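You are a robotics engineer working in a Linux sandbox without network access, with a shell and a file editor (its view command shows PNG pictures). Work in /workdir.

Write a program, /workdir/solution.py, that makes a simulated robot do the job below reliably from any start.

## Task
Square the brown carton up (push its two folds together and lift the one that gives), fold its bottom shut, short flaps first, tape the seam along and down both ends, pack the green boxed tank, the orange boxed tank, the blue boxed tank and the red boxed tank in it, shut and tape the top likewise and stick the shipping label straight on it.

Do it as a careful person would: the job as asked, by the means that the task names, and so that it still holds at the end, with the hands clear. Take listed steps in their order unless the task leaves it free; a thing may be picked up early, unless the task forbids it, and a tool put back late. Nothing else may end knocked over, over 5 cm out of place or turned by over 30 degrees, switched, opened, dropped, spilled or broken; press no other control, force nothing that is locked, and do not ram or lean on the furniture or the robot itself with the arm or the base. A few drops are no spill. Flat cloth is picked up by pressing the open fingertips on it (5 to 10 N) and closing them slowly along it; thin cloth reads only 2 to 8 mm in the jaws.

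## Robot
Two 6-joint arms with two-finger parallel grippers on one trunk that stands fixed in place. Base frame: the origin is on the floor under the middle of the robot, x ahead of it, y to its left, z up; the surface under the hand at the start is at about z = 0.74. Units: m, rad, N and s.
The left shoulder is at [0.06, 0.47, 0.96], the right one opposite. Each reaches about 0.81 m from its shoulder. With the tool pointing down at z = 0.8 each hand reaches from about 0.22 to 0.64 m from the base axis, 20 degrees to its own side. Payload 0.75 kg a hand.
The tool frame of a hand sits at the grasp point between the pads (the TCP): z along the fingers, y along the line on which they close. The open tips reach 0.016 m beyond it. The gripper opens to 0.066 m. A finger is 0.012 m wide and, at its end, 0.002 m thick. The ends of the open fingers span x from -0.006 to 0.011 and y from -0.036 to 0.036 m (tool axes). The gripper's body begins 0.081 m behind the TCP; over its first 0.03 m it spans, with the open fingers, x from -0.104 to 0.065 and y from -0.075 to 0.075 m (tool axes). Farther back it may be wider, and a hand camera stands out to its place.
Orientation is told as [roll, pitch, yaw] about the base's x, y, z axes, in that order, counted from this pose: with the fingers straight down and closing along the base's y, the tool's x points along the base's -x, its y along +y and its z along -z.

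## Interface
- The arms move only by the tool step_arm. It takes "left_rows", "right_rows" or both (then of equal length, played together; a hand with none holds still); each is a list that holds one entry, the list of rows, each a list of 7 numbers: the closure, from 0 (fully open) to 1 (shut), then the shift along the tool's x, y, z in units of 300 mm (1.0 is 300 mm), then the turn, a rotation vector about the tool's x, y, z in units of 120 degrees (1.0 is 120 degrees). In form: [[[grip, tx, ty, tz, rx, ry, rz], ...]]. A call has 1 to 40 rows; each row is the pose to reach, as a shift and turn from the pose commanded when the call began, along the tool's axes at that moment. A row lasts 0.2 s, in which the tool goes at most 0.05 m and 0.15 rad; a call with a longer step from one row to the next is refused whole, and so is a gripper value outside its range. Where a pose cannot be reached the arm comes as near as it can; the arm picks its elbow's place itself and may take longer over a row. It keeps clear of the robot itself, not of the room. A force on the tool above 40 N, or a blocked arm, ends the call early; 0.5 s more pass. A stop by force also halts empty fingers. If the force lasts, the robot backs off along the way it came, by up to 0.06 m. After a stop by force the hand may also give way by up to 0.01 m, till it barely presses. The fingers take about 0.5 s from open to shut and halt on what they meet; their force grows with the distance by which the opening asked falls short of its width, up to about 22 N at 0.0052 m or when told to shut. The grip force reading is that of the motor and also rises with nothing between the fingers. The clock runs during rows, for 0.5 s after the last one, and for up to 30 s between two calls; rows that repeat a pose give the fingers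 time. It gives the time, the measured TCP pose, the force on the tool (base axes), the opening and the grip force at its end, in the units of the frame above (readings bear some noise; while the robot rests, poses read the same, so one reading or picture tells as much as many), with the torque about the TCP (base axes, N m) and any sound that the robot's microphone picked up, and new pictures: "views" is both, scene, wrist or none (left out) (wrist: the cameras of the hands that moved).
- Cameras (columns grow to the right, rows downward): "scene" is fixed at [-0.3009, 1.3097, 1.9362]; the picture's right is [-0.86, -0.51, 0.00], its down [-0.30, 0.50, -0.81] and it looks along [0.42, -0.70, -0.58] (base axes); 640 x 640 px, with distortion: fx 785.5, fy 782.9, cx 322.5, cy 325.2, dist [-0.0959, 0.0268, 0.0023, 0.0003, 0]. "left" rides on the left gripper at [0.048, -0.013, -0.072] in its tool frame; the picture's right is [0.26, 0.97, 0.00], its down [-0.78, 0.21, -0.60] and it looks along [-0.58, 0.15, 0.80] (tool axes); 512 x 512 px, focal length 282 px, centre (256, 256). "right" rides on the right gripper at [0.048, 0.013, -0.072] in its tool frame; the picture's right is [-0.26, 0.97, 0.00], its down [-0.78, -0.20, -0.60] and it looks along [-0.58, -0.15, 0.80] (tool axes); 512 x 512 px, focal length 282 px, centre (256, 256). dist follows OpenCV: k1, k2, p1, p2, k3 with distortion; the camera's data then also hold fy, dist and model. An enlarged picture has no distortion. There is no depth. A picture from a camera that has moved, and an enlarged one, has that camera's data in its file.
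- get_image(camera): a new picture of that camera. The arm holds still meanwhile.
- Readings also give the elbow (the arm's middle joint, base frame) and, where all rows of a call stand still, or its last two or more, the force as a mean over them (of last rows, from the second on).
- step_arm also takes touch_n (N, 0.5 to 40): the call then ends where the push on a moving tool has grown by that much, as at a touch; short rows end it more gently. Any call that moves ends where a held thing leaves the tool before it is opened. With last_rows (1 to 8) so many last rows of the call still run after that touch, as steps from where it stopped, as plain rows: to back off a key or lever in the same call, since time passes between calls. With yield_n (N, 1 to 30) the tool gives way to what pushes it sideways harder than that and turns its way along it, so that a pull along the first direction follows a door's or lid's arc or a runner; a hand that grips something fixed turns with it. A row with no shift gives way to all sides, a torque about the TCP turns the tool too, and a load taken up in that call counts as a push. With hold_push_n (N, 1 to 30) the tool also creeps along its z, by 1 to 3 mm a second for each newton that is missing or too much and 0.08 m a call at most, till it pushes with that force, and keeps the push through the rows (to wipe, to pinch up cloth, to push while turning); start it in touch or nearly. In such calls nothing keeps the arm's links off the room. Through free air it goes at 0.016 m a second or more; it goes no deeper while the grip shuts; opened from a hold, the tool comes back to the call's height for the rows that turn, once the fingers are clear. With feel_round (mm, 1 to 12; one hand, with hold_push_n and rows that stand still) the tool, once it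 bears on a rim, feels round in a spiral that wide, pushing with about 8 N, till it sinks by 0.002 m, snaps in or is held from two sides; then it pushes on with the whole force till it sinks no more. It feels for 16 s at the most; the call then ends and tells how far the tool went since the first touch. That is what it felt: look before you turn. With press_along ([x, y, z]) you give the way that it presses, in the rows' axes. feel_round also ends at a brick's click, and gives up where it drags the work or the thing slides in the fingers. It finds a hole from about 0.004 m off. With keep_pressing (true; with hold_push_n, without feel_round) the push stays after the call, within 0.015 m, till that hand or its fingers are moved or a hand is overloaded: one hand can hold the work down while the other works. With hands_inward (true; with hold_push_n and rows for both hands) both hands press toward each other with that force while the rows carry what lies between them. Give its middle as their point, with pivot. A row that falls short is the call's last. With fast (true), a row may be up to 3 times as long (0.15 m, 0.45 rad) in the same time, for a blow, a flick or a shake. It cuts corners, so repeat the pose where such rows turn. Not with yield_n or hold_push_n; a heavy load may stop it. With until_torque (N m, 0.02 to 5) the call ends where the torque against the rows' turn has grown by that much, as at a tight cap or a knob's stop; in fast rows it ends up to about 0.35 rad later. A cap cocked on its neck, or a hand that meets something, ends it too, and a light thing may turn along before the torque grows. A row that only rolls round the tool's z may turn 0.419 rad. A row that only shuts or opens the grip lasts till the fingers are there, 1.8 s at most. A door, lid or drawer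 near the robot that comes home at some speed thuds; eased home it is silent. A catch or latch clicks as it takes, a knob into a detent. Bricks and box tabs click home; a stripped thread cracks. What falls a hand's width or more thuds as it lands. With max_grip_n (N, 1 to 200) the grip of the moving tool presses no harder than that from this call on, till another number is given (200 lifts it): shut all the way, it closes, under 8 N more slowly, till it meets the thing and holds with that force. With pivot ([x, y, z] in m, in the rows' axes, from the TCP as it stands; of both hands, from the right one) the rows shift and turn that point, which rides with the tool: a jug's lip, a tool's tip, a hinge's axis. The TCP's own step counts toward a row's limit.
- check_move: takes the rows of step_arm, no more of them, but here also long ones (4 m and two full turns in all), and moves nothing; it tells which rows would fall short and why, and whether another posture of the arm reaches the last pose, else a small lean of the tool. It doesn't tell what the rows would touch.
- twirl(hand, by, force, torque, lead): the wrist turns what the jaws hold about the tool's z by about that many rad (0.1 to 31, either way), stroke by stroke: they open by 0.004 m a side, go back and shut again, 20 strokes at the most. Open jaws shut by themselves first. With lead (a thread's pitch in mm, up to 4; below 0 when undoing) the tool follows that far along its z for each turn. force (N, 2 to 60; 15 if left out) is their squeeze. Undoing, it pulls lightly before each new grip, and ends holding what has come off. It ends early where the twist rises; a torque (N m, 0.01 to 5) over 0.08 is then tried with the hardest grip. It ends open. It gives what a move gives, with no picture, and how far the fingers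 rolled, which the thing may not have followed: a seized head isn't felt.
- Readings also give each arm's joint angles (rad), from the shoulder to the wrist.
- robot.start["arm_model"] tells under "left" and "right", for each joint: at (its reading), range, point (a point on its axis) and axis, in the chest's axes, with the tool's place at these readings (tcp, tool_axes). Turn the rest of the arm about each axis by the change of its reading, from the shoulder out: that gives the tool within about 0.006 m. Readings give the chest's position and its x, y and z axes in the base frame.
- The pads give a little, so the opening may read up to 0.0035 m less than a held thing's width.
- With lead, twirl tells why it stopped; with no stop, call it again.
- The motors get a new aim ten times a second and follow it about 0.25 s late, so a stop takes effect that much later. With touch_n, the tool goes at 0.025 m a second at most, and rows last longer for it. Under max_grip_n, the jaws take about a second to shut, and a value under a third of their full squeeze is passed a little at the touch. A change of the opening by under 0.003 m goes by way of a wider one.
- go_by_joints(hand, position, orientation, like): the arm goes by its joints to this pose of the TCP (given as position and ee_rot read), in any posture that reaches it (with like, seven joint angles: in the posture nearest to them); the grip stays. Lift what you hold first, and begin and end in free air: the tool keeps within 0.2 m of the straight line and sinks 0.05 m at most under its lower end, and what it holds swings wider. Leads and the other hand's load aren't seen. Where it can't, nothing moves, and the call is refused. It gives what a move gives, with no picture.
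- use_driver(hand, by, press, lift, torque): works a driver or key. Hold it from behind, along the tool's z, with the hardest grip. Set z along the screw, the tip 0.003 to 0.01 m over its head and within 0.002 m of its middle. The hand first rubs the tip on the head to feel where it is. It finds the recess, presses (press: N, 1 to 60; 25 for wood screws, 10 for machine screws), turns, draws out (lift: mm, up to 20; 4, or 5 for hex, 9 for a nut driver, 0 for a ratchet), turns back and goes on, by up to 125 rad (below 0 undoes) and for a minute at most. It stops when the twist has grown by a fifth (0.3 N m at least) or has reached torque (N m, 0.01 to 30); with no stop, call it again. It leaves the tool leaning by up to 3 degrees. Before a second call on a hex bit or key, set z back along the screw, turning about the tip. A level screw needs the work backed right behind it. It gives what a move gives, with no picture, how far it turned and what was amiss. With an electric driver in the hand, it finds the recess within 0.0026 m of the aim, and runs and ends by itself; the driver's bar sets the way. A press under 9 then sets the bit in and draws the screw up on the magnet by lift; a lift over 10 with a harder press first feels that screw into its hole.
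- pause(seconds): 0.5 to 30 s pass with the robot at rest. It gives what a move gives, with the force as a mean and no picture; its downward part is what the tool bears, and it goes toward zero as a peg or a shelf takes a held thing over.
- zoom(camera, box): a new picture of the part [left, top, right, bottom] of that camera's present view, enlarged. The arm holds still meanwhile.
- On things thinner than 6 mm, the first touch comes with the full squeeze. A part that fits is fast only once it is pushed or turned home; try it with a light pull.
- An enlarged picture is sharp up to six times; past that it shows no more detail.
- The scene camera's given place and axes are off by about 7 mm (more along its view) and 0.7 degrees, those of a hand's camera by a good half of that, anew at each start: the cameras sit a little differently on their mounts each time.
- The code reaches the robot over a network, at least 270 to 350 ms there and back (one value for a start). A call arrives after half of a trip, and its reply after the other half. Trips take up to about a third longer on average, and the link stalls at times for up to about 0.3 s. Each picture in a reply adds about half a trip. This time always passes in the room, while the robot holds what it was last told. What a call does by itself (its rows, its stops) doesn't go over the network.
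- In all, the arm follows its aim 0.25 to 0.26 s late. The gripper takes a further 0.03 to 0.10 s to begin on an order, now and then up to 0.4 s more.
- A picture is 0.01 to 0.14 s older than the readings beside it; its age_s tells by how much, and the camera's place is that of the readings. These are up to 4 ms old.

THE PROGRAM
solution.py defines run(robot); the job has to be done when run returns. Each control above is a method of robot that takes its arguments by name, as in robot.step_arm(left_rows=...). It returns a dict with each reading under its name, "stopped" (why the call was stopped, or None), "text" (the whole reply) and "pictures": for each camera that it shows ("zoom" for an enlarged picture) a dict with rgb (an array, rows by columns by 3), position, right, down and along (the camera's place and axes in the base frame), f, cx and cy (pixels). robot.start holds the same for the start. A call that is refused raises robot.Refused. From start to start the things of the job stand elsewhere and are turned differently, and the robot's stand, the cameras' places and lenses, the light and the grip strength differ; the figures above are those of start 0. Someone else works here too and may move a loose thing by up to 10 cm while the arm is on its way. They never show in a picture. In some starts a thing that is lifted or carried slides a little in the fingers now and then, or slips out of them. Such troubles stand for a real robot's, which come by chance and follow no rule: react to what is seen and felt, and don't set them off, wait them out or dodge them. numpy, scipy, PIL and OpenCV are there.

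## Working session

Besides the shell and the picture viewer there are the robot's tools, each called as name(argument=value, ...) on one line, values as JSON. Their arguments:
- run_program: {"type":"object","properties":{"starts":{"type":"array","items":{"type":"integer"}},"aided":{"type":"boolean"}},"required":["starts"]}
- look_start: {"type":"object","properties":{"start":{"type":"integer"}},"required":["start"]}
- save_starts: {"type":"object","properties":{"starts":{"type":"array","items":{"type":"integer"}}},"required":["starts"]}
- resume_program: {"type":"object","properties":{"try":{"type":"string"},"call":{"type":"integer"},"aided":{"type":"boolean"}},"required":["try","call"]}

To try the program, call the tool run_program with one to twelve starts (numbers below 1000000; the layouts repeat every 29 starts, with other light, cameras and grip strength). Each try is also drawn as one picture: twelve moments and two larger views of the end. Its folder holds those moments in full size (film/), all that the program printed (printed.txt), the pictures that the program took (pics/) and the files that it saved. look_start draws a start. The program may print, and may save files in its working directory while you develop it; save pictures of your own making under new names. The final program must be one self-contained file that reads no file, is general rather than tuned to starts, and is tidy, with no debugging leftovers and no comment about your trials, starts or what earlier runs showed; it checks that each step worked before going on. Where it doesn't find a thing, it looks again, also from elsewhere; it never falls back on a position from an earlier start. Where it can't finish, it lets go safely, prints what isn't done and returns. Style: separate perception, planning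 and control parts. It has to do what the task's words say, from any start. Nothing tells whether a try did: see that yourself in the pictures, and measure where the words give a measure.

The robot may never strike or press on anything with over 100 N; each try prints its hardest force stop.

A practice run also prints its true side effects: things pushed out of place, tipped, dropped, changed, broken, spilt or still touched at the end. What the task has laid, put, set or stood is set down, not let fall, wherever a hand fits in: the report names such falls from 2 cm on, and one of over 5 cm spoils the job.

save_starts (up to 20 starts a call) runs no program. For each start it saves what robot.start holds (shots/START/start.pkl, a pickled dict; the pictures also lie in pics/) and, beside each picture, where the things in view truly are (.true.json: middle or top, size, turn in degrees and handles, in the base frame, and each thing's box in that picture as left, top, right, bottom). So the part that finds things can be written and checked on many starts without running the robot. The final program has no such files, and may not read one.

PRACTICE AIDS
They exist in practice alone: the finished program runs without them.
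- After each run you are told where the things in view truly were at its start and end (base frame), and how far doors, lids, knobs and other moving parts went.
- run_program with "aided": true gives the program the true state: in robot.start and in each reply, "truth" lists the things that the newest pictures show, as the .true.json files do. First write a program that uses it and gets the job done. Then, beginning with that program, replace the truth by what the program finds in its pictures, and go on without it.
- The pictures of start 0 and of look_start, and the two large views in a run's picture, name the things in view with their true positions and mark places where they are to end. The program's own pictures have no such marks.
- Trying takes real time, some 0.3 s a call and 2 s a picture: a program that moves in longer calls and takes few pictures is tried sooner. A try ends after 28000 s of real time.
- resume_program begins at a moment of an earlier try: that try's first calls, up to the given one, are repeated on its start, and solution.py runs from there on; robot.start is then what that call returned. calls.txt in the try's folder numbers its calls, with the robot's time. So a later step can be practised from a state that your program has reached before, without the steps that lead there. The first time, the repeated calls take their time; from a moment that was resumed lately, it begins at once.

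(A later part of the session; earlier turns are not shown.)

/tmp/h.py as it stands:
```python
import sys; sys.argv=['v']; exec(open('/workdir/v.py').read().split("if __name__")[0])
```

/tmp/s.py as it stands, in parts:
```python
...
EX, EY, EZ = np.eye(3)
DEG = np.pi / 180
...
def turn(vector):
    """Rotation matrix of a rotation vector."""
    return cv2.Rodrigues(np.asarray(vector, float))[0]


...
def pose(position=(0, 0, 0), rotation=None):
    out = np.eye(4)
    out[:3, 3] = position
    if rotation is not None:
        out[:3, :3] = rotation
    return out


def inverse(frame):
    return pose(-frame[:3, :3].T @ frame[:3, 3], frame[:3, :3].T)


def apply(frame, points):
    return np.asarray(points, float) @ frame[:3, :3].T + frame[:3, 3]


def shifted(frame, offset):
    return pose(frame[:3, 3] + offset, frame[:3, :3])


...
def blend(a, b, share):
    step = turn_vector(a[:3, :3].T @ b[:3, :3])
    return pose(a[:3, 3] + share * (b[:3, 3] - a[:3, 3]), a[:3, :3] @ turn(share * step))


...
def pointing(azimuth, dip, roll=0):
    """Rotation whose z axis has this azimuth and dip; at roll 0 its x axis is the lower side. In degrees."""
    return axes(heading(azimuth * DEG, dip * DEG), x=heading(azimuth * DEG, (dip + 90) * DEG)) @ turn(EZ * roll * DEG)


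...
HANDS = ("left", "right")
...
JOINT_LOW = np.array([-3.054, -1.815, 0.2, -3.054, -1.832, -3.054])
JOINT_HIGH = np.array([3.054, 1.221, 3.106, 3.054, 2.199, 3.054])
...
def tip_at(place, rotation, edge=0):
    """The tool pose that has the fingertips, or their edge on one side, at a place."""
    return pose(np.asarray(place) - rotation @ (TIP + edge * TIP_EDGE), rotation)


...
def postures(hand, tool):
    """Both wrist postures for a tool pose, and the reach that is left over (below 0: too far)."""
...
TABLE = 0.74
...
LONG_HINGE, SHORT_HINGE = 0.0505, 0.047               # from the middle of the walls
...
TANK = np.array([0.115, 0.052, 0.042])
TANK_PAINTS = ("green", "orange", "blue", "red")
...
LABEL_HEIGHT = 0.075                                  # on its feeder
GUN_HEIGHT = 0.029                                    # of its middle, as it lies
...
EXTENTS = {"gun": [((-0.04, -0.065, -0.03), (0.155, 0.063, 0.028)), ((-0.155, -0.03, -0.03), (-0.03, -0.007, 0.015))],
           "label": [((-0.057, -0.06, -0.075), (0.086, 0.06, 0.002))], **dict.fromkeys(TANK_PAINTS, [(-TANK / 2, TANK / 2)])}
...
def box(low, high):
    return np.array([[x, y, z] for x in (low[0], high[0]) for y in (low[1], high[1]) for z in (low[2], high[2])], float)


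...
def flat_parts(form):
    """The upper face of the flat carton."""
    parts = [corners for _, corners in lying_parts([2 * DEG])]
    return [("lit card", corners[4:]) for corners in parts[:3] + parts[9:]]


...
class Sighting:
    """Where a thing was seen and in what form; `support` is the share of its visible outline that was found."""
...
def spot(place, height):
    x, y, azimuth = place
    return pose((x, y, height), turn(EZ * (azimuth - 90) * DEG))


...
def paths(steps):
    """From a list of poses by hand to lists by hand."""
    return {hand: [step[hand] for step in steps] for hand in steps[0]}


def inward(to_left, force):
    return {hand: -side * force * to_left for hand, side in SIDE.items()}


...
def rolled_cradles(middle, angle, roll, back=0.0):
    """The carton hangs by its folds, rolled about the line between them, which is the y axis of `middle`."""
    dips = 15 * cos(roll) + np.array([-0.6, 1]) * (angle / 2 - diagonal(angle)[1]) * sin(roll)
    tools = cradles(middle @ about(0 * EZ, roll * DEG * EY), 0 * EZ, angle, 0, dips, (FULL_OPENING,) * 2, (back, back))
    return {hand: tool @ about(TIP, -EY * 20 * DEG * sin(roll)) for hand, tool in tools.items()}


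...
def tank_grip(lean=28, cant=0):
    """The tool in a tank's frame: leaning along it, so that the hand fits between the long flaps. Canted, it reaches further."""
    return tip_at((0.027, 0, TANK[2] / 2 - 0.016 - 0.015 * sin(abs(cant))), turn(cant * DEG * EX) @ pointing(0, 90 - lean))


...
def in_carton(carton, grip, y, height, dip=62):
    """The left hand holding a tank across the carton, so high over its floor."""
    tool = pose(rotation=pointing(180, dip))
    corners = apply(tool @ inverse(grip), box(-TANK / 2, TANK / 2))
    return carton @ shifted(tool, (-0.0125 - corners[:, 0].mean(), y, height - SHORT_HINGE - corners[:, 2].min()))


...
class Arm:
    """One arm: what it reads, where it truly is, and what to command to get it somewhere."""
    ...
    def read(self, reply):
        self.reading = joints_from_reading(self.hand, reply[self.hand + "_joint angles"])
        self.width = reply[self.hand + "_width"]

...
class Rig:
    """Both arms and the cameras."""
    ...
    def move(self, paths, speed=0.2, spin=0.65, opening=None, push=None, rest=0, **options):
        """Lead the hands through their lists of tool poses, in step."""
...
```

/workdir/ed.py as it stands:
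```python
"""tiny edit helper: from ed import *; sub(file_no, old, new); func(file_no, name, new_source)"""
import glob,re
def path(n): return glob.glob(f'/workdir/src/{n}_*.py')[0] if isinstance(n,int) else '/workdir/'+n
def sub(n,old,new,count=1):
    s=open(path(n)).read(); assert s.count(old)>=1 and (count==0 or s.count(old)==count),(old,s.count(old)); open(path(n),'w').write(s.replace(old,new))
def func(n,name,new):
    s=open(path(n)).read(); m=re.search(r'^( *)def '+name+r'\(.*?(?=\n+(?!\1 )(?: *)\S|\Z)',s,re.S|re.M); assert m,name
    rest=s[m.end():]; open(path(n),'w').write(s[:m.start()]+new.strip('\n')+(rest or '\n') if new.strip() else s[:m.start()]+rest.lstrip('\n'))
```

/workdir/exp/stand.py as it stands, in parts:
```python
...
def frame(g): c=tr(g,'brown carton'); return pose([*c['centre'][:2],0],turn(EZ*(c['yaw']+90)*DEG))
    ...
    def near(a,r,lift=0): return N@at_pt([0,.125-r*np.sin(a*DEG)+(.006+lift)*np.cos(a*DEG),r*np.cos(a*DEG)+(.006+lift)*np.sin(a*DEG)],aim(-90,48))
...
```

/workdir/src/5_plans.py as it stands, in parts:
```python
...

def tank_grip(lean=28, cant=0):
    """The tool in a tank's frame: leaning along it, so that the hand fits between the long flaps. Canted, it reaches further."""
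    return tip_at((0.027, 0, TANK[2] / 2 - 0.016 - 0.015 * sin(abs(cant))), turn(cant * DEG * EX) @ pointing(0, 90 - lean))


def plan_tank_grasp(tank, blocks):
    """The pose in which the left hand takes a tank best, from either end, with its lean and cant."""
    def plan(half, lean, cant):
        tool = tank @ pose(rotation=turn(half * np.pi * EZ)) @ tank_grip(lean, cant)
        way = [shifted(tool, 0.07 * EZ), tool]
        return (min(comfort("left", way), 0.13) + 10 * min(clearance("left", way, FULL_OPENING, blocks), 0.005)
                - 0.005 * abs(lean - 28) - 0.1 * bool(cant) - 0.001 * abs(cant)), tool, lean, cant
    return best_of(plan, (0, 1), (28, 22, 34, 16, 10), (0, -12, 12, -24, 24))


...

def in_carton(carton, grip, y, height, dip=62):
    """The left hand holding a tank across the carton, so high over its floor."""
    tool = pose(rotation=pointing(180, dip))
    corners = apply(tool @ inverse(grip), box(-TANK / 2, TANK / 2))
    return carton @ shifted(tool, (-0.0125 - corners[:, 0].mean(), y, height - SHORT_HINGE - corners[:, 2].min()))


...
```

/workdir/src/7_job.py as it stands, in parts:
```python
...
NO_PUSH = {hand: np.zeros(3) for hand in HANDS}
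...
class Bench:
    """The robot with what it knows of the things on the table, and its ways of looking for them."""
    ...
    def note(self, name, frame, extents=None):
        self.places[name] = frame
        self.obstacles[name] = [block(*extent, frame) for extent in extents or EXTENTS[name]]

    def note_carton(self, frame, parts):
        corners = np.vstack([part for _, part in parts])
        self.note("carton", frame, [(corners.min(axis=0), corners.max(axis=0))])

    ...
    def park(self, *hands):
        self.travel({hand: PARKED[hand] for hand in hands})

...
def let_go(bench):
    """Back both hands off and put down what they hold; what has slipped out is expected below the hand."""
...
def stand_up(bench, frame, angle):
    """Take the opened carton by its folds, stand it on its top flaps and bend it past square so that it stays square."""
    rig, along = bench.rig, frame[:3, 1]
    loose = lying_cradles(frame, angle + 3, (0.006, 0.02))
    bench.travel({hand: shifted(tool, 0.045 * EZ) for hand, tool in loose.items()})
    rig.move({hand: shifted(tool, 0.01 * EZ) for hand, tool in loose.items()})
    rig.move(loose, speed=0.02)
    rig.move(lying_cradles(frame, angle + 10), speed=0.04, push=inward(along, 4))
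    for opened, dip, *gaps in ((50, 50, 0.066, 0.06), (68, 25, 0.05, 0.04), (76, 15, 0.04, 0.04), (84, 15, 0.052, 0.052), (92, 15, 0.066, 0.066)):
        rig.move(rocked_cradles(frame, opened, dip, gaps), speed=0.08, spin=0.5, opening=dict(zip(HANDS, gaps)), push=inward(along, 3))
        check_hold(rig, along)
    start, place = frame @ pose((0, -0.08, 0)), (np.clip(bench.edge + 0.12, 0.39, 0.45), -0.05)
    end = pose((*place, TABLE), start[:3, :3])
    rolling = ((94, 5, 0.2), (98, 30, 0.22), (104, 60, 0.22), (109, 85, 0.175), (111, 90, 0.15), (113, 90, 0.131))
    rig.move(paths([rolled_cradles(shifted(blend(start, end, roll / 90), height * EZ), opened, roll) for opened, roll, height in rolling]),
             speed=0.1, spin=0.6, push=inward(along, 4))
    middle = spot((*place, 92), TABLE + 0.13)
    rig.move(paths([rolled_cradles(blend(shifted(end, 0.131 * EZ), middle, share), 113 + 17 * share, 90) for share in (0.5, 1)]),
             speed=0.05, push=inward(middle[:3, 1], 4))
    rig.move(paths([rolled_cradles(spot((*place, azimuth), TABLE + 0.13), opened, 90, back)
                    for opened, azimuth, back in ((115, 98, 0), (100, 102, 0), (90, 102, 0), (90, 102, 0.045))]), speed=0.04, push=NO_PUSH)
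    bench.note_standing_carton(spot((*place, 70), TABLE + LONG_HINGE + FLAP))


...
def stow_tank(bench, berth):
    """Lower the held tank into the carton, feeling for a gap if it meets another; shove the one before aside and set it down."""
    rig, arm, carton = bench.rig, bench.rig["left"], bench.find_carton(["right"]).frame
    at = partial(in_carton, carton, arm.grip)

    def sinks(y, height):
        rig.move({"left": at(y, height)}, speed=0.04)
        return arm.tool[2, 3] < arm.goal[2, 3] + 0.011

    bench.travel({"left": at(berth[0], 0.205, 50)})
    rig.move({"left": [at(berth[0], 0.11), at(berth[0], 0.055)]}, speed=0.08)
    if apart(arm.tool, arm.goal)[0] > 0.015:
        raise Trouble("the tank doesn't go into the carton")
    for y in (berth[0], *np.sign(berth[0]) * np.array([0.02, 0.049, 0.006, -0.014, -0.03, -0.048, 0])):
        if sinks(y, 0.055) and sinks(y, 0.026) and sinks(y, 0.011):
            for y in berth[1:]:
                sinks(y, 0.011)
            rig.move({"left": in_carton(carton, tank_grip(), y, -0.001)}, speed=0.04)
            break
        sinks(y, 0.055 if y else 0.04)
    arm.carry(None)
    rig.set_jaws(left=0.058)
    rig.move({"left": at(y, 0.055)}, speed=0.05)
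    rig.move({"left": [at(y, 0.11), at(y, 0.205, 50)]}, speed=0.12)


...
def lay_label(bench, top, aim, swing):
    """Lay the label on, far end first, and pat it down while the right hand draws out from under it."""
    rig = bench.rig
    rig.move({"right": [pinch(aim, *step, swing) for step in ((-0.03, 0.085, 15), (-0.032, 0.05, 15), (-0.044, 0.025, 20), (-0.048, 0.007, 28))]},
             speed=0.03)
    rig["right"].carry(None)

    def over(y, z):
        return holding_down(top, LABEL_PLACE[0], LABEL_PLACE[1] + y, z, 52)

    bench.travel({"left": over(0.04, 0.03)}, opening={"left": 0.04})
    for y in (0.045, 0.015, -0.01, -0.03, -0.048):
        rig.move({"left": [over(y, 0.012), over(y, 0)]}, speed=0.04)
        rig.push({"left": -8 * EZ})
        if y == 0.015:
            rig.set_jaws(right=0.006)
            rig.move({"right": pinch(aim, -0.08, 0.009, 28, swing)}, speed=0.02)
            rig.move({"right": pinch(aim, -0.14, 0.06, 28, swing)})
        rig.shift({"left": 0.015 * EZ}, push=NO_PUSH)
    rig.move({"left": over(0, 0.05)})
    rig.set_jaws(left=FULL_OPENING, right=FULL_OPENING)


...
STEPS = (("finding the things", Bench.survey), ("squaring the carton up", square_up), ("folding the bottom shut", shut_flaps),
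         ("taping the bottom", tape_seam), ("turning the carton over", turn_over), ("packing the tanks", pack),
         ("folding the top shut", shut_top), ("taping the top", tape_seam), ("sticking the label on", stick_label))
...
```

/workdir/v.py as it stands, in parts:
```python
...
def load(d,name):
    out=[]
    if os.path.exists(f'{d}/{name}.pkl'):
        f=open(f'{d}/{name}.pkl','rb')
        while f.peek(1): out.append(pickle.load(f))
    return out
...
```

```bash
cd /workdir && sed -n 1,62p src/5_plans.py; sed -n '/^def label_place/,$p' src/5_plans.py; sed -n '/^def within_reach/,/^def [a-z]/p' src/5_plans.py
```

```text
# ======================================================================
# Planning: the hands' poses on the things (angles in degrees)
# ======================================================================

TURN_SPOT = (0.405, -0.05, 168)    # the carton's x and y, and its seam's azimuth
PACK_SPOT = (0.42, -0.015, 178)
NEAREST_TANK = 0.19                # y from which on a tank leaves room for the carton at these spots
BERTHS = ([-0.036], [0.034, -0.04, 0.038], [-0.027, 0.04, -0.037], [0.028])    # each tank's way along the carton's floor
LABEL_PLACE = (-0.036, -0.02)      # x and y on the shut carton
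AT_FOLDS = (0.135, -0.297)         # y just outside the folds of the flat carton
PARKED = {hand: forward(hand, np.array([10 * side, -20, 100, 0, 90, 0]) * DEG) for hand, side in SIDE.items()}


def spot(place, height):
    x, y, azimuth = place
    return pose((x, y, height), turn(EZ * (azimuth - 90) * DEG))


def work_spot(edge, gun):
    """Where both hands reach all flaps, with the carton well on the table and clear of the lying gun."""
    return np.clip(edge + 0.08, 0.408, 0.423), np.clip(gun[1, 3] + 0.232, -0.065, -0.03), 137


def best_of(plan, *choices):
    """The best plan over all combinations of choices; `plan` gives its merit first."""
    return max((plan(*choice) for choice in product(*choices)), key=lambda option: option[0])[1:]


def paths(steps):
    """From a list of poses by hand to lists by hand."""
    return {hand: [step[hand] for step in steps] for hand in steps[0]}


def inward(to_left, force):
    return {hand: -side * force * to_left for hand, side in SIDE.items()}


def on_flat(frame, ys, zs, right_dip=80):
    """Both hands steep on the middle line of the lying carton, with the inner edges of their tips at these y and z."""
    return {"left": frame @ tip_at((0, ys[0], zs[0]), pointing(-90, 72, 180), 1),
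            "right": frame @ tip_at((0, ys[1], zs[1]), pointing(90, right_dip), -1)}


def between_tips(frame, left, right):
    """The lying carton's frame once it has slid along with the fingertips at its folds."""
    left, right = apply(inverse(frame), [left, right])
    return frame @ pose(((left[0] + right[0]) / 2, left[1] - 0.137, 0))


def lifting_fold(frame, heights, angle, slack=0.0):
    """The left hand stops the lower fold while the right one has the other fold raised to this angle."""
    y, z = -0.118 - slack - 0.163 * cos(angle) - BOARD * sin(angle), 0.161 * sin(angle) - 0.004
    off_table = np.interp(angle, (15, 55), (0.0005, 0.005))
    return on_flat(frame, (0.135, y), (heights[0] + off_table, heights[1] + z), 76)


def diagonal(angle):
    """Length of the line between the two folds of the carton opened so far, and its angle with a long wall."""
    along, across = LONG + SHORT * cos(angle), SHORT * sin(angle)
    return np.hypot(along, across), np.arctan2(across, along) / DEG
def label_place(top):
    return top @ pose((*LABEL_PLACE, 0), turn(EZ * 90 * DEG))


def plan_pinch(label, place, blocks):
    """The swing and pitch with which the right hand both takes the label and lays it best."""
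    def merit(swing, pitch):
        taking = [pinch(label, x, z, pitch, swing) for x, z in ((-0.075, 0), (-0.045, 0), (-0.06, 0.1))]
        laying = [pinch(place, -0.04, z, tilt, swing) for z, tilt in ((0.09, 15), (0.007, 28))]
        return (min(comfort("right", taking), comfort("right", laying), 0.2) - 0.004 * (pitch - 25) - 0.001 * abs(swing + 35)
                + 10 * min(clearance("right", taking[:2], 0.016, blocks), 0.008))
    return max(((swing, pitch) for swing in range(-65, 11, 10) for pitch in (25, 30, 35, 40)), key=lambda option: merit(*option))
def within_reach(gun, grip, way):
    """The right hand's pose for a pose of the gun, which is swung this way round its roller if the arm is too short."""
    for swing in range(12):
        tool = about(apply(gun, ROLLER), way * swing * DEG * EZ) @ gun @ grip
        (q, _), spare = postures("right", tool)
        if spare > 0.014 and joint_room(q) > 0.09:
            break
    return tool


def gun_raising(lying, swivel, aside):
```

```bash
cd /workdir && cat sim/fake.py | cut -c1-250; sed -n '/^class Sighting/,/^def /p;/^Sighting/p' src/3_perception.py; python3 - <<'E'
import json
L=json.load(open('/workdir/sim/layouts.json'))
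for k,v in L.items(): print(k,v['room'],*[(round(v[n][0][0]-v['room'][0],3),round(v[n][0][1]-v['room'][1],3),v[n][1]) for n in('carton','gun','label')])
E
```

```text
# perception replaced by the replica's state (executed in the solution's namespace)
_rng=np.random.default_rng(SIM.seed)
def _level(p,yaw,z,n=1): return pose((*(np.array(p[:2])+n*_rng.normal(0,.0012,2)),z),turn(EZ*(yaw+n*_rng.normal(0,.006))))
def locate(model,near,pictures,form=(),**k):
    T={t['id']:t for t in SIM.truth()}; form=np.array(form,float)
    if model is lying_parts:
        P=T['carton']['pose']; F=_level(P[:3,3],yaw_of(P)+np.pi/2,TABLE); form=np.array([T['left']['now']*DEG])
    elif model is carton_parts:
        A=SIM.body('front'); mid=(np.array(T['left']['centre'])+T['right']['centre'])/2
        if abs(A[2,2])<.95: return Sighting(near,form,0,0,None)
        yaw=yaw_of(near)+wrap(yaw_of(A)-np.pi/2-yaw_of(near),np.pi); F=_level(mid,yaw,near[2,3]); form[0]=wrap(yaw_of(SIM.body('left'))-yaw,np.pi)
        for n in SIM.flaps:
            p=apply(inverse(F),T[n]['pivot']); form[(1 if p[2]>0 else 5)+int(round(np.arctan2(p[1],p[0])/np.pi*2))%4]=T[n]['now']*DEG
    elif model is gun_parts: P=T['gun']['pose']; F=_level(P[:3,3],yaw_of(P),TABLE+GUN_HEIGHT)
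    elif model is label_parts: P=T['label']['pose']; F=_level(P[:3,3],yaw_of(P)+np.pi/2,TABLE+LABEL_HEIGHT)
    else: P=T[model(())[0][0]]['pose']; F=_level(P[:3,3],yaw_of(near)+wrap(yaw_of(P)-yaw_of(near),np.pi),TABLE+TANK[2]/2)
    if model in(lying_parts,carton_parts): log('seen',f'{SIM.d.time:.0f}s',mm(F[:2,3]),round(yaw_of(F)/DEG+90*(model is carton_parts)),(form/DEG).round().astype(int))
    return Sighting(F,form,1,100,None)
def _survey(b):
    for h in HANDS: b.rig[h].recalibrate(SIM.err[h],CAMERA_MOUNT[h])
    b.park('right','left'); b.edge=.245+SIM.L['room'][0]; b.obstacles={}
    b.note_carton(locate(lying_parts,np.eye(4),[]).frame,flat_parts(()))
    for n,m in [(p,tank_parts(p)) for p in TANK_PAINTS]+[('gun',gun_parts),('label',label_parts)]: b.note(n,locate(m,np.eye(4),[]).frame)
STEPS=((STEPS[0][0],_survey),)+STEPS[1:]
Rig.picture=lambda s,h:None
_run_tape=run_tape
def run_tape(*a,**k): r=_run_tape(*a,**k); SIM.tape(); return r
untaped_spots=lambda *a:0
def fit(model,frame,*a,**k): return Sighting(frame,(),1,100,None)
folds_held=lambda *a:True
_log=log
def log(*a): _log(*a,*[f'{SIM.d.time:.0f}s']*(a[0] in('STEP','FAIL')))


Rig.squeeze=lambda s,*a:False
_lift=lift_fold
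def lift_fold(b,frame,force):
    G=[g for g in range(SIM.m.ngeom) if SIM.m.geom(g).name.startswith('carton')]; a=SIM.m.jnt_qposadr[SIM.m.body('front').jntadr[0]]; q=SIM.d.qpos[a:a+7].copy(); SIM.d.qpos[a]+=5; keep=SIM.d.qpos[a+7:a+18].copy()
    _lift(b,frame,force); SIM.d.qpos[a:a+18]=np.r_[q,keep]; SIM.d.qpos[a:a+3]-=.016*frame[:3,1]; SIM.d.qvel=0; th=22*DEG
    for n in('w0','w1','w2'): SIM.d.joint(n).qpos=th
    SIM.m.qpos_spring[SIM.creases[0]]=th+(.085*np.cos(th)-.05)/SIM.P['kwall']; SIM.wait(.5)

TIGHT={}
_rows=Arm.rows_for
def rows_for(s,tools,push):
    R=_rows(s,tools,push); w=caller().split(':')[-1]
    for q,_,_ in R:
        room=np.minimum(q-JOINT_LOW,JOINT_HIGH-q)/DEG
        for k,v,lim in [('s',abs(q[4])/DEG,12),('far',room[2] if q[2]<1 else 99,20)]+[(f'q{j+1}',room[j],8) for j in(0,1,3,4,5)]:
            if v<lim: TIGHT[w,s.hand[0],k]=min(v,TIGHT.get((w,s.hand[0],k),99))
    return R
Arm.rows_for=rows_for
class Sighting:
    """Where a thing was seen and in what form; `support` is the share of its visible outline that was found."""

    def __init__(self, frame, form, support, count, information):
        self.frame, self.form, self.support, self.count, self.information = frame, form, support, count, information
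        self.good = support > 0.55 and count > 30


def fit(model, frame, form, spread, pictures, reaches=(14, 9, 5, 3, 2)):
0 [0.0, 0.0] (0.44, 0.07, -90.0) (0.459, -0.316, 2.0) (0.555, -0.45, -90.0)
1 [0.05, -0.05] (0.38, 0.065, -75.0) (0.533, -0.31, -3.0) (0.552, -0.46, -105.0)
2 [0.05, 0.0] (0.412, 0.034, -101.0) (0.563, -0.293, -6.0) (0.546, -0.482, -89.0)
3 [0.057, -0.011] (0.384, 0.084, -78.0) (0.46, -0.263, -3.0) (0.664, -0.432, -100.0)
4 [0.05, -0.1] (0.44, 0.07, -90.0) (0.459, -0.316, 2.0) (0.555, -0.45, -90.0)
5 [0.0, 0.0] (0.362, 0.092, -88.0) (0.509, -0.311, -3.0) (0.473, -0.457, -103.0)
6 [0.05, 0.0] (0.44, 0.07, -90.0) (0.459, -0.316, 2.0) (0.555, -0.45, -90.0)
7 [0.0, 0.0] (0.44, 0.07, -90.0) (0.459, -0.316, 2.0) (0.555, -0.45, -90.0)
8 [0.1, -0.05] (0.347, 0.06, -87.0) (0.554, -0.287, 12.0) (0.577, -0.457, -104.0)
9 [0.0, 0.0] (0.44, 0.07, -90.0) (0.459, -0.316, 2) (0.555, -0.45, -90.0)
10 [0, -0.15] (0.444, 0.03, -80) (0.428, -0.33, 3) (0.66, -0.383, -85)
11 [0.0, -0.05] (0.44, 0.07, -90.0) (0.459, -0.316, 2.0) (0.555, -0.45, -90.0)
12 [0.1, 0] (0.404, 0.06, -94.0) (0.459, -0.316, 2.0) (0.555, -0.45, -90.0)
13 [0.002, -0.04] (0.421, 0.037, -87.0) (0.48, -0.306, -3.0) (0.464, -0.481, -85.0)
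14 [0, 0] (0.359, 0.076, -89.0) (0.467, -0.315, 1.0) (0.613, -0.47, -94.0)
15 [0.05, -0.1] (0.415, 0.059, -91.0) (0.459, -0.316, 2.0) (0.555, -0.45, -90.0)
16 [0.0, 0.0] (0.358, 0.056, -76.0) (0.492, -0.287, 1.0) (0.592, -0.463, -100.0)
17 [0, 0] (0.388, 0.067, -97.0) (0.554, -0.3, 1.0) (0.599, -0.458, -85.0)
18 [0, -0.15] (0.413, 0.046, -71) (0.453, -0.292, -5) (0.54, -0.467, -83)
30 [0.05, -0.15] (0.413, 0.046, -71) (0.453, -0.312, -5) (0.55, -0.467, -83)
101 [0.1, -0.05] (0.347, 0.06, -87.0) (0.554, -0.287, 12.0) (0.577, -0.457, -104.0)
```

```bash
cd /workdir && PYTHONPATH=. python3 - <<'E'
from ed import *
sub(5,"def tank_grip(lean=28, cant=0):","def tank_grip(lean=30, cant=0):")
sub(5,"tip_at((0.027, 0,","tip_at((0.037, 0,")
sub(5,"abs(lean - 28)","abs(lean - 30)")
sub(5,"(28, 22, 34, 16, 10)","(30, 24, 36, 18, 12)")
sub(5,"height, dip=62)","height, dip=60)")
sub(5,"(-0.0125 - corners","(-0.007 - corners")
sub(7,"""    rolling = ((94, 5, 0.2), (98, 30, 0.22), (104, 60, 0.22), (109, 85, 0.175), (111, 90, 0.15), (113, 90, 0.131))
""","""    rolling = ((94, 5, 0.2), (98, 30, 0.22), (104, 60, 0.212), (109, 85, 0.163), (111, 90, 0.143), (113, 90, 0.131))
""")
sub(7,"""    middle = spot((*place, 92), TABLE + 0.13)
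    rig.move(paths([rolled_cradles(blend(shifted(end, 0.131 * EZ), middle, share), 113 + 17 * share, 90) for share in (0.5, 1)]),
             speed=0.05, push=inward(middle[:3, 1], 4))
    rig.move(paths([rolled_cradles(spot((*place, azimuth), TABLE + 0.13), opened, 90, back)
                    for opened, azimuth, back in ((115, 98, 0), (100, 102, 0), (90, 102, 0), (90, 102, 0.045))]), speed=0.04, push=NO_PUSH)
""","""    rises = {hand: (arm.tool - arm.goal)[2, 3] for hand, arm in rig.arms.items()}
    caught = {hand: rise for hand, rise in rises.items() if rise > 0.02}       # on a wall's edge, if the carton has slid down
    if not caught:
        middle = spot((*place, 92), TABLE + 0.13)
        rig.move(paths([rolled_cradles(blend(shifted(end, 0.131 * EZ), middle, share), 113 + 17 * share, 90) for share in (0.5, 1)]),
                 speed=0.05, push=inward(middle[:3, 1], 4))
    leaving = paths([rolled_cradles(spot((*place, azimuth), TABLE + 0.13), opened, 90, back)
                     for opened, azimuth, back in ((115, 98, 0), (100, 102, 0), (90, 102, 0), (90, 102, 0.045))])
    rig.move({hand: [shifted(tool, caught.get(hand, 0) * EZ) for tool in leaving[hand]] for hand in HANDS}, speed=0.04, push=NO_PUSH)
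""")
sub(7,"LABEL_PLACE[1] + y, z, 52)","LABEL_PLACE[1] + y, z, np.interp(y, (-0.048, 0.015), (45, 51)), -96)")
sub(7,"""rig.move({"left": over(0, 0.05)})""","""rig.move({"left": over(0.04, 0.05)})""")
E
cat > sim/mc.py <<'E'
#!/usr/bin/env python3
"""mc.py FIRST LAST [wide]: kinematic Monte Carlo over layouts; prints troubles and tight spots"""
import sys,os,json,time,traceback,pickle; os.environ['OMP_NUM_THREADS']=os.environ['OPENBLAS_NUM_THREADS']='1'
import glob
for f in sorted(glob.glob('/workdir/src/[1-7]_*.py')): exec(compile(open(f).read(),os.path.basename(f),'exec'))
LAY={k:v for k,v in json.load(open('/workdir/sim/layouts.json')).items() if int(k)<29}; WIDE='wide' in sys.argv
def flat(x,y,yaw,z): return pose((x,y,z),turn(EZ*yaw*DEG))
def pts(name,F): return np.vstack([apply(F,np.array([(x,y,(lo[2]+hi[2])/2) for x in np.linspace(lo[0],hi[0],9) for y in np.linspace(lo[1],hi[1],9)])) for lo,hi in EXT[name]])
EXT=dict(EXTENTS,carton=[((-.13,-.288,0),(.13,.128,.01))])
def clash(name,F,W):
    for o,G in W.items():
        if o==name: continue
        for a,A,b,B in((name,F,o,G),(o,G,name,F)):
            p=apply(inverse(B),pts(a,A))[:,:2]
            if any(((p>np.array(lo[:2])-.008)&(p<np.array(hi[:2])+.008)).all(axis=1).any() for lo,hi in EXT[b]): return True
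def sample(rng):
    U=rng.uniform; rx,ry=rng.choice([0,.05,.1],p=[.45,.35,.2]),rng.choice([0,-.05,-.1,-.15],p=[.4,.2,.2,.2])
    if WIDE: rx,ry=U(-.02,.12),U(-.17,.05)
    while True:
        W={'carton':flat(rx+U(.345,.45),ry+U(.03,.095),U(-15,20),TABLE)}; L=LAY[rng.choice(list(LAY))]
        draws={'gun':lambda:flat(rx+U(.42,.57),ry+U(-.335,-.26),U(-8,14),TABLE+GUN_HEIGHT),'label':lambda:flat(rx+U(.46,.67),ry+U(-.485,-.38),U(-16,10),TABLE+LABEL_HEIGHT)}
        draws.update({p:(lambda v=v:flat(v[0][0]-L['room'][0]+rx+U(-.025,.025),v[0][1]-L['room'][1]+ry+U(-.025,.025),U(-180,180),TABLE+TANK[2]/2)) for p,v in L['tanks'].items()})
        for n,d in draws.items():
            for _ in range(30):
                F=d()
                if not clash(n,F,W): W[n]=F; break
        if len(W)==7: return (rx,ry),W
def where(tb=None):
    fr=[f for f in (traceback.extract_tb(tb) if tb else traceback.extract_stack()) if f.filename.startswith('7_') and f.name not in('recovering','<listcomp>')]
    return ' '.join(f'{f.name}:{f.lineno}' for f in fr)
class Robot:
    class Refused(Exception): pass
    start={'left_joint angles':[0.482,-0.176,0,1.721,0,1.618,0.48],'right_joint angles':[1.121,0.822,0,0.281,0.002,2.061,1.114],'left_width':.066,'right_width':.066}
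def play(s,rows,options):
    f=sys._getframe()
    while not f.f_code.co_filename.startswith('7_') or f.f_code.co_name in('go','lead','roll','sinks'): f=f.f_back
    w=f'{f.f_code.co_name}:{f.f_lineno}'
    for h,R in rows.items():
        a=s[h]; a.aim,a.side,a.command=R[-1]; a.reading=a.aim; a.width=a.opening or (.022 if 'gun' in w or a.held=='gun' else .05 if 'tank' in w or a.held in TANK_PAINTS else 0)
        if 'travel' not in w:
            Q=np.array([r[0] for r in R]); room=np.minimum(Q-JOINT_LOW,JOINT_HIGH-Q).min(axis=0)/DEG; room[2]=min(1000*min(postures(h,r[2])[1] for r in R),(JOINT_HIGH[2]-Q[:,2].max())/DEG)
            for j in range(6):
                if room[j]<(5 if j==2 else 3): TIGHT[w,h[0],j+1]=min(room[j],TIGHT.get((w,h[0],j+1),99))
Rig.play=play; Rig.wait=Rig.squeeze=Rig.picture=lambda *a:None; Rig.sync=lambda *a:None
Arm.pressing=lambda s,d:(np.linalg.norm(s.push)-rng.normal(.5,.4),.001)
folds_held=lambda *a:True; untaped_spots=lambda *a:0; shows_inside=lambda *a:False
def jitter(r,a): v=rng.uniform(-1,1,2); return pose((*(r*v/max(1,np.linalg.norm(v))),0),turn(EZ*rng.uniform(-a,a)*DEG))
def fit(model,frame,*a,**k): return Sighting(frame@(pose(rng.normal(0,.001,3),turn(rng.normal(0,[.01,.03,.004]))) if model is held_gun_parts else jitter(.004,5)),(),1,100,None)
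def locate(model,near,pictures,form=(),**k):
    if not pictures: return Sighting(near,np.array(form),0,0,None)
    return Sighting(near@(jitter(.0125,5.2) if model is carton_parts else jitter(.014,4) if model is lying_parts else jitter(.003,1)),np.array(form,float),1,100,None)
@contextmanager
def recovering(b):
    try: yield
    except Trouble as t: OUT.append(f'SETBACK {t} {where(t.__traceback__)}'); let_go(b)
for seed in range(int(sys.argv[1]),int(sys.argv[2])):
    rng=np.random.default_rng(seed); room,W=sample(rng); OUT=[]; TIGHT={}; t0=time.time()
    b=Bench(Robot()); b.park('right','left'); b.edge=.245+room[0]+rng.uniform(-.005,.01); b.obstacles={}
    for n,F in W.items(): b.note_carton(F,flat_parts(())) if n=='carton' else b.note(n,F)
    try:
        for _,step in STEPS[1:]: step(b)
        b.park(*HANDS)
    except Exception as e: OUT.append(f'FAIL {e!r} {where(e.__traceback__)}')
    pickle.dump((seed,room,W,OUT,TIGHT,time.time()-t0),open(f'/tmp/mc/{seed}.pkl','wb'))
E
cat > /tmp/mcr.py <<'E'
import pickle,glob,sys,numpy as np
from collections import defaultdict
R=sorted((pickle.load(open(f,'rb')) for f in glob.glob('/tmp/mc/*.pkl')),key=lambda r:r[0]); print(len(R),'runs',round(np.mean([r[-1] for r in R])),'s each')
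E=defaultdict(list); T=defaultdict(list)
for seed,room,W,OUT,TIGHT,_ in R:
    for o in set(OUT): E[o].append(f"{seed}({room[0]:.2f},{room[1]:.2f})")
    for k,v in TIGHT.items(): T[k].append(v)
for o,v in sorted(E.items()): print(o,len(v),*v[:5])
print(*[f'{k[0]}{k[1]}.q{k[2]} n{len(v)} min{min(v):.1f}' for k,v in sorted(T.items())],sep=' | ')
E
chmod +x sim/mc.py; mkdir -p /tmp/mc; rm -f /tmp/mc/*; time (sim/mc.py 0 2 & sim/mc.py 2 4; wait); python3 /tmp/mcr.py
```

```text
4 runs 35 s each
SETBACK the left hand can't reach where it has to go pack_tank:608 stow_tank:600 1 1(0.05,-0.15)
SETBACK there is no free way for the left hand pack_tank:608 stow_tank:586 travel:47 1 3(0.00,0.00)
grip_tank:510l.q3 n1 min0.6 | lay_label:682r.q2 n1 min0.3 | lay_label:682r.q3 n1 min1.8 | lay_label:685r.q2 n1 min0.3 | lay_label:685r.q3 n1 min1.8 | let_go:145l.q3 n1 min3.4 | let_go:152l.q3 n1 min3.4 | stow_tank:587l.q3 n1 min2.0 | stow_tank:594l.q2 n1 min2.9 | stow_tank:598l.q2 n1 min2.9 | stow_tank:600l.q3 n1 min0.6
real	1m12.400s
user	2m20.866s
sys	0m0.262s
```

```bash
cd /workdir && PYTHONPATH=. python3 - <<'E'
from ed import *
func(5,'in_carton','''def in_carton(carton, grip, y, height):
    """The left hand holding a tank across the carton, so high over its floor. Above the flaps it spares its reach."""
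    x, dip = (np.interp(height, (0.11, 0.205), values) for values in ((-0.007, 0.022), (60, 52)))
    tool = pose(rotation=pointing(180, dip))
    corners = apply(tool @ inverse(grip), box(-TANK / 2, TANK / 2))
    return carton @ shifted(tool, (x - corners[:, 0].mean(), y, height - SHORT_HINGE - corners[:, 2].min()))
''')
sub(7,"0.205, 50)","0.205)",count=0)
E
rm -f /tmp/mc/*; (sim/mc.py 0 25 & sim/mc.py 25 50; wait) > /tmp/mc.log 2>&1 &
cd /workdir; ./v.py calls 063:68 '440-648' gfw | cut -c1-120 | grep -v "^[0-9]* \(69\|47\|3[5-9][0-9]\) " | head -90
```

```text
# 68
458 422 G0,-168,67 w21.8 T13,-166,73 d-0  
459 423 G-12,-168,-56 w21.8 T0,-168,-50 d-0  
460 424 G-12,-169,-56 w21.8 T0,-168,-50 d-0  
461 425 G-12,-169,-56 w21.8 T2,-172,-51 d-0  
462 426 G-18,-131,-54 w22.8 T-6,-141,-63 d5  rip
464 426 G-12,-127,-26 w23.6 T-1,-141,-43 d8  snap, rip
465 426 G-13,-125,-11 w23.8 T-4,-140,-31 d9  rip
466 426 G-12,-126,1 w24.0 T-1,-141,-20 d9  
467 427 G-11,-109,13 w21.8 T8,-110,15 d0  rip
468 428 G-14,-111,10 w21.8 T5,-111,12 d-0  rip
470 428 G-12,-91,11 w21.8 T2,-90,11 d-0  rip
471 428 G-12,-60,10 w21.8 T2,-59,11 d-0  rip
472 428 G-8,-28,10 w21.8 T5,-30,11 d1  rip
473 429 G-8,-28,10 w21.8 T4,-29,11 d0  
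474 432 G-7,-28,11 w21.8 T6,-27,11 d-0  
475 433 G-7,-27,10 w21.8 T4,-27,11 d0  
477 435 G-4,3,10 w21.8 T8,5,12 d-0  rip, rip
478 435 G-5,37,9 w21.8 T5,38,12 d-0  rip
479 435 G-10,70,10 w21.8 T1,71,11 d-0  rip
480 435 G-3,66,10 w21.8 T2,66,11 d-0  rip, rip
481 435 G-7,92,10 w21.8 T-1,91,12 d1  rip
482 435 G-9,123,9 w21.8 T-2,121,11 d1  rip
483 437 G-9,144,-12 w21.8 T-3,144,-13 d-0  
484 438 G-14,125,-12 w24.4 T-24,145,-39 d-10  rip
489 438 G-8,108,-51 w25.8 T-31,146,-85 d-14  
490 439 G-8,162,-51 w24.0 T-12,195,-49 d-9  
491 440 G-8,239,-55 w22.4 T1,252,-61 d-4  snap
492 441 G-7,239,-55 w22.4 T6,252,-61 d-4  
500 97 G-216,-364,51 w65.8 T-151,-378,-76 d-19  
502 98 G-211,-202,53 w65.8 T-437,-341,-67 d3  
522 422 G1,-167,67 w21.8 T13,-169,74 d1  
523 423 G-14,-163,-58 w21.8 T-1,-165,-50 d-0  
524 424 G-13,-164,-58 w21.8 T-1,-166,-50 d-0  
525 425 G-13,-164,-58 w21.8 T1,-163,-51 d-0  
526 426 G-18,-131,-56 w23.6 T-10,-141,-70 d7  rip
528 426 G-11,-128,-27 w24.0 T-4,-141,-47 d10  rip, snap, rip
529 426 G-14,-126,-10 w24.6 T-7,-141,-33 d10  rip
530 426 G-13,-126,-4 w24.6 T-6,-141,-27 d10  
531 427 G-12,-109,8 w21.8 T3,-106,11 d1  
532 428 G-12,-110,8 w21.8 T2,-106,11 d0  rip
534 428 G-13,-59,7 w21.8 T4,-54,11 d0  rip
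535 428 G-10,-28,8 w21.8 T5,-23,11 d0  rip
536 429 G-9,-26,7 w21.8 T7,-20,11 d0  
537 432 G-9,-26,8 w21.8 T6,-21,11 d0  
538 433 G-9,-26,8 w21.8 T8,-19,11 d0  
540 435 G-5,4,8 w21.8 T11,11,12 d0  rip
541 435 G-5,35,7 w21.8 T12,43,12 d0  rip
542 435 G-6,38,8 w21.8 T8,45,12 d0  rip
544 435 G-9,67,7 w21.8 T-1,71,11 d1  rip
545 435 G-9,94,4 w22.0 T3,94,11 d3  rip
546 435 G-13,121,1 w22.4 T0,122,11 d3  rip
547 437 G-8,139,-15 w21.8 T9,149,-14 d-0  
548 438 G-15,122,-14 w23.2 T-5,144,-30 d-6  rip
551 438 G-9,109,-14 w25.0 T-18,145,-43 d-12  rip
562 438 G-9,92,-55 w26.6 T-31,146,-90 d-16  
564 145 G-22,113,-12 w26.4 T-44,177,-46 d-16  
577 271 G-215,-14,-151 w65.8  
583 267 G-141,189,-149 w65.8  
602 422 G0,-167,67 w21.8 T17,-164,78 d-0  
603 423 G-16,-163,-58 w21.8 T2,-164,-50 d-0  
604 424 G-16,-164,-57 w21.8 T1,-164,-49 d-0  
605 425 G-16,-164,-57 w21.8 T3,-159,-49 d-0  
606 426 G-20,-134,-55 w23.6 T-5,-140,-69 d7  rip, snap, rip
608 426 G-15,-130,-28 w24.4 T-3,-141,-50 d10  rip, snap, rip
609 426 G-16,-129,-11 w24.6 T-5,-141,-33 d10  rip
610 426 G-14,-129,-1 w24.6 T-3,-141,-24 d11  
611 427 G-16,-110,9 w21.8 T6,-102,14 d0  
612 428 G-17,-112,8 w21.8 T4,-103,12 d0  rip
613 428 G-12,-92,7 w21.8 T8,-82,11 d0  rip
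614 428 G-16,-59,7 w21.8 T6,-49,11 d-0  rip
615 428 G-10,-28,7 w21.8 T8,-20,11 d0  rip
616 429 G-9,-28,7 w21.8 T9,-19,11 d0  
617 432 G-10,-28,6 w21.8 T9,-19,11 d0  
618 433 G-9,-28,7 w21.8 T12,-18,11 d0  
620 435 G-7,6,7 w21.8 T12,15,12 d1  rip
621 435 G-5,6,7 w21.8 T10,19,11 d-0  rip
622 435 G-7,39,6 w21.8 T9,51,12 d-0  rip
623 435 G-7,66,6 w21.8 T9,79,11 d-0  rip
624 435 G-13,95,7 w21.8 T3,105,12 d1  rip
625 435 G-17,130,-7 w21.6 T1,144,-4 d-0  
626 437 G-12,141,-13 w21.8 T7,155,-12 d-0  
627 438 G-16,122,-14 w22.4 T1,143,-24 d-4  rip
630 438 G-10,112,-26 w24.0 T-7,145,-50 d-9  rip
631 438 G-11,107,-27 w24.6 T-14,145,-54 d-11  snap, rip
632 438 G-9,103,-24 w25.2 T-13,145,-55 d-13  snap, rip
633 438 G-10,101,-27 w25.6 T-20,146,-60 d-14  snap, rip
634 438 G-8,100,-38 w25.6 T-18,145,-71 d-14  rip
635 438 G-9,98,-54 w25.6 T-19,146,-85 d-14  rip
636 439 G-10,156,-56 w23.4 T6,195,-53 d-7  
```

```bash
cd /workdir && cat runs/063_start68/felt.txt | tr '\n' ' ' | sed 's/426,/\nA/;' | sed 's/42[0-9],//g; s/435,//g; s/438,/E/g' | cut -c1-2200; cat /tmp/t9.py; python3 - <<'E'
exec(open('/tmp/h.py').read())
for d in sorted(glob.glob('runs/06[0123]*')):
    R=[r for r in load(d,'rec') if 'left_width' in r and r['who'].startswith('run_tape')]
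    if R: print(d[5:8],d[14:],'grip',round(np.median([r['right_grasp_force'] for r in R]),1),'wmax',round(1000*max(r['right_width'] for r in R),1),'snaps',sum(str(r.get('heard')).count('snap') for r in R),len(R),end=' | ')
E
```

```text
A4.9,6,1,-1 3.9,4,-2,-6 4.1,4,-2,-5 4.0,3,-2,-6 5.1,0,-1,4 4.9,0,-8,6 6.7,-2,-9,9 7.6,-3,-8,9 6.0,1,-4,3 4.8,-2,-7,4 5.4,-3,-8,6 8.5,-5,-8,6 5.1,-2,-4,2 E3.4,6,1,-7 E3.8,7,-2,-5 E3.7,6,-5,-5 E3.7,6,-5,-5 4.6,6,3,-4 3.5,4,0,-9 4.0,4,0,-6 3.9,5,-3,-7 3.7,2,-1,1 7.3,-1,-2,6 4.8,0,-6,4 5.6,0,-8,6 7.4,-4,-9,7 4.5,0,-3,1 5.0,-3,-8,4 9.5,-4,-7,4 2.9,-1,-3,0 7.9,-5,-6,4 7.4,-4,-4,1 E2.8,7,0,-10 E3.2,8,0,-7 E3.7,7,0,-6 E3.6,6,-3,-8 E3.6,6,-4,-10 E3.5,7,-5,-9 5.2,5,3,1 4.1,4,-1,-6 4.1,1,1,-5 3.8,3,0,-6 5.2,-1,0,4 5.6,-2,-8,7 6.5,-1,-8,6 8.4,-5,-8,6 4.8,0,-4,3 4.9,-3,-7,5 3.7,-5,-9,6 2.5,-6,-8,10 8.9,-10,-10,15 7.2,-7,-9,10 7.4,-7,-5,6 E3.0,7,1,-10 E3.1,7,-1,-9 E3.2,8,1,-9 E3.2,8,1,-9 E3.3,8,0,-9 E3.2,7,-1,-9 E3.7,7,-3,-9 E3.3,7,-3,-11 E3.2,7,-4,-13 E3.3,6,-6,-13 E3.0,6,-7,-12 E2.6,4,-12,-13 E2.6,4,-9,-13 E3.0,4,-7,-14 E2.7,6,-7,-14 5.4,6,3,1 3.8,3,0,-6 4.0,3,-1,-5 4.1,5,-2,-5 4.0,3,-2,2 6.7,-1,-7,6 4.4,2,-8,4 8.0,-4,-9,7 5.0,2,-5,0 2.6,-1,-6,2 5.9,-4,-8,8 6.6,-5,-7,7 10.7,-6,-8,6 4.9,-1,-3,-1 E3.0,7,0,-11 E3.6,9,0,-8 E3.3,7,-2,-11 E3.2,7,-1,-9 E3.3,8,0,-10 E3.3,7,-3,-9 E3.9,8,-1,-8 E4.0,7,-5,-8 E3.8,7,-4,-10 
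import sys as _s; ARG=_s.argv[1:]
exec(open('/tmp/h.py').read())
import glob
ims=[]
for d in sorted(glob.glob(f'runs/{ARG[0]}_*')):
    M={m['n']:m for m in load(d,'meta')}
    for s in load(d,'seen'):
        if not s['who'].startswith('seam_is'): continue
        P={M[n]['h']:pic(M[n]) for n in s['ns']}; top=shifted(s['frame'],OUTSIDE[2]*EZ)
        u=np.arange(-.2,.2,.001)[:,None]; x=np.arange(-.065,.065,.001)[None]
        pts=apply(top,np.stack(np.broadcast_arrays(x,np.clip(u,-.128,.128),np.minimum(0,.128-abs(u))),-1))
        a,b=[sample(P[h].rgb,P[h].project(pts)) for h in HANDS]
        im=np.clip(np.where((u>-.02)[...,None],a,b)*np.where(abs(u)>.128,1.6,1.1)[...,None],0,255).astype(np.uint8)[...,::-1].copy()
        im[::6,65]=255; im[:,0]=0; cv2.putText(im,d[14:]+'bt'[int(top[2,3]<.9)],(2,12),0,.45,(255,255,255)); ims.append(im)
while len(ims)%min(10,len(ims)): ims.append(0*ims[0])
cv2.imwrite('/tmp/m.png',np.vstack([np.hstack(ims[i:i+10]) for i in range(0,len(ims),10)]))
060 0 grip 22.0 wmax 24.0 snaps 6 100 | 060 12 grip 33.0 wmax 22.3 snaps 4 68 | 060 13 grip 25.0 wmax 23.0 snaps 3 65 | 060 14 grip 22.0 wmax 24.7 snaps 4 68 | 060 16 grip 33.0 wmax 22.3 snaps 4 128 | 060 17 grip 30.0 wmax 21.9 snaps 4 70 | 060 3 grip 25.0 wmax 23.9 snaps 11 128 | 060 4 grip 32.4 wmax 22.2 snaps 4 70 | 061 18 grip 33.0 wmax 22.1 snaps 4 64 | 061 32 grip 26.0 wmax 23.4 snaps 7 69 | 061 34 grip 32.9 wmax 21.8 snaps 3 68 | 061 35 grip 33.0 wmax 22.0 snaps 4 68 | 061 36 grip 23.0 wmax 23.5 snaps 4 67 | 061 37 grip 31.0 wmax 21.8 snaps 4 67 | 061 39 grip 32.6 wmax 22.0 snaps 4 67 | 061 40 grip 32.9 wmax 22.1 snaps 4 65 | 062 42 grip 25.9 wmax 22.4 snaps 4 66 | 062 46 grip 24.9 wmax 22.1 snaps 1 33 | 062 59 grip 33.0 wmax 21.8 snaps 5 70 | 062 60 grip 29.0 wmax 22.3 snaps 7 68 | 062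 65 grip 33.0 wmax 22.0 snaps 4 64 | 062 67 grip 27.2 wmax 22.4 snaps 4 68 | 062 69 grip 21.9 wmax 24.1 snaps 5 90 | 062 74 grip 26.7 wmax 23.1 snaps 5 67 | 063 44 grip 33.0 wmax 22.0 snaps 4 68 | 063 46 grip 25.0 wmax 22.4 snaps 6 69 | 063 58 grip 33.0 wmax 21.7 snaps 4 68 | 063 62 grip 22.9 wmax 24.4 snaps 3 69 | 063 63 grip 24.0 wmax 22.8 snaps 1 32 | 063 64 grip 33.0 wmax 21.8 snaps 4 68 | 063 68 grip 20.8 wmax 26.6 snaps 10 144 | 063 70 grip 33.0 wmax 22.0 snaps 4 66 | 
```

```bash
cd /workdir && python3 /tmp/t9.py 063
```

```text
(no output)
```

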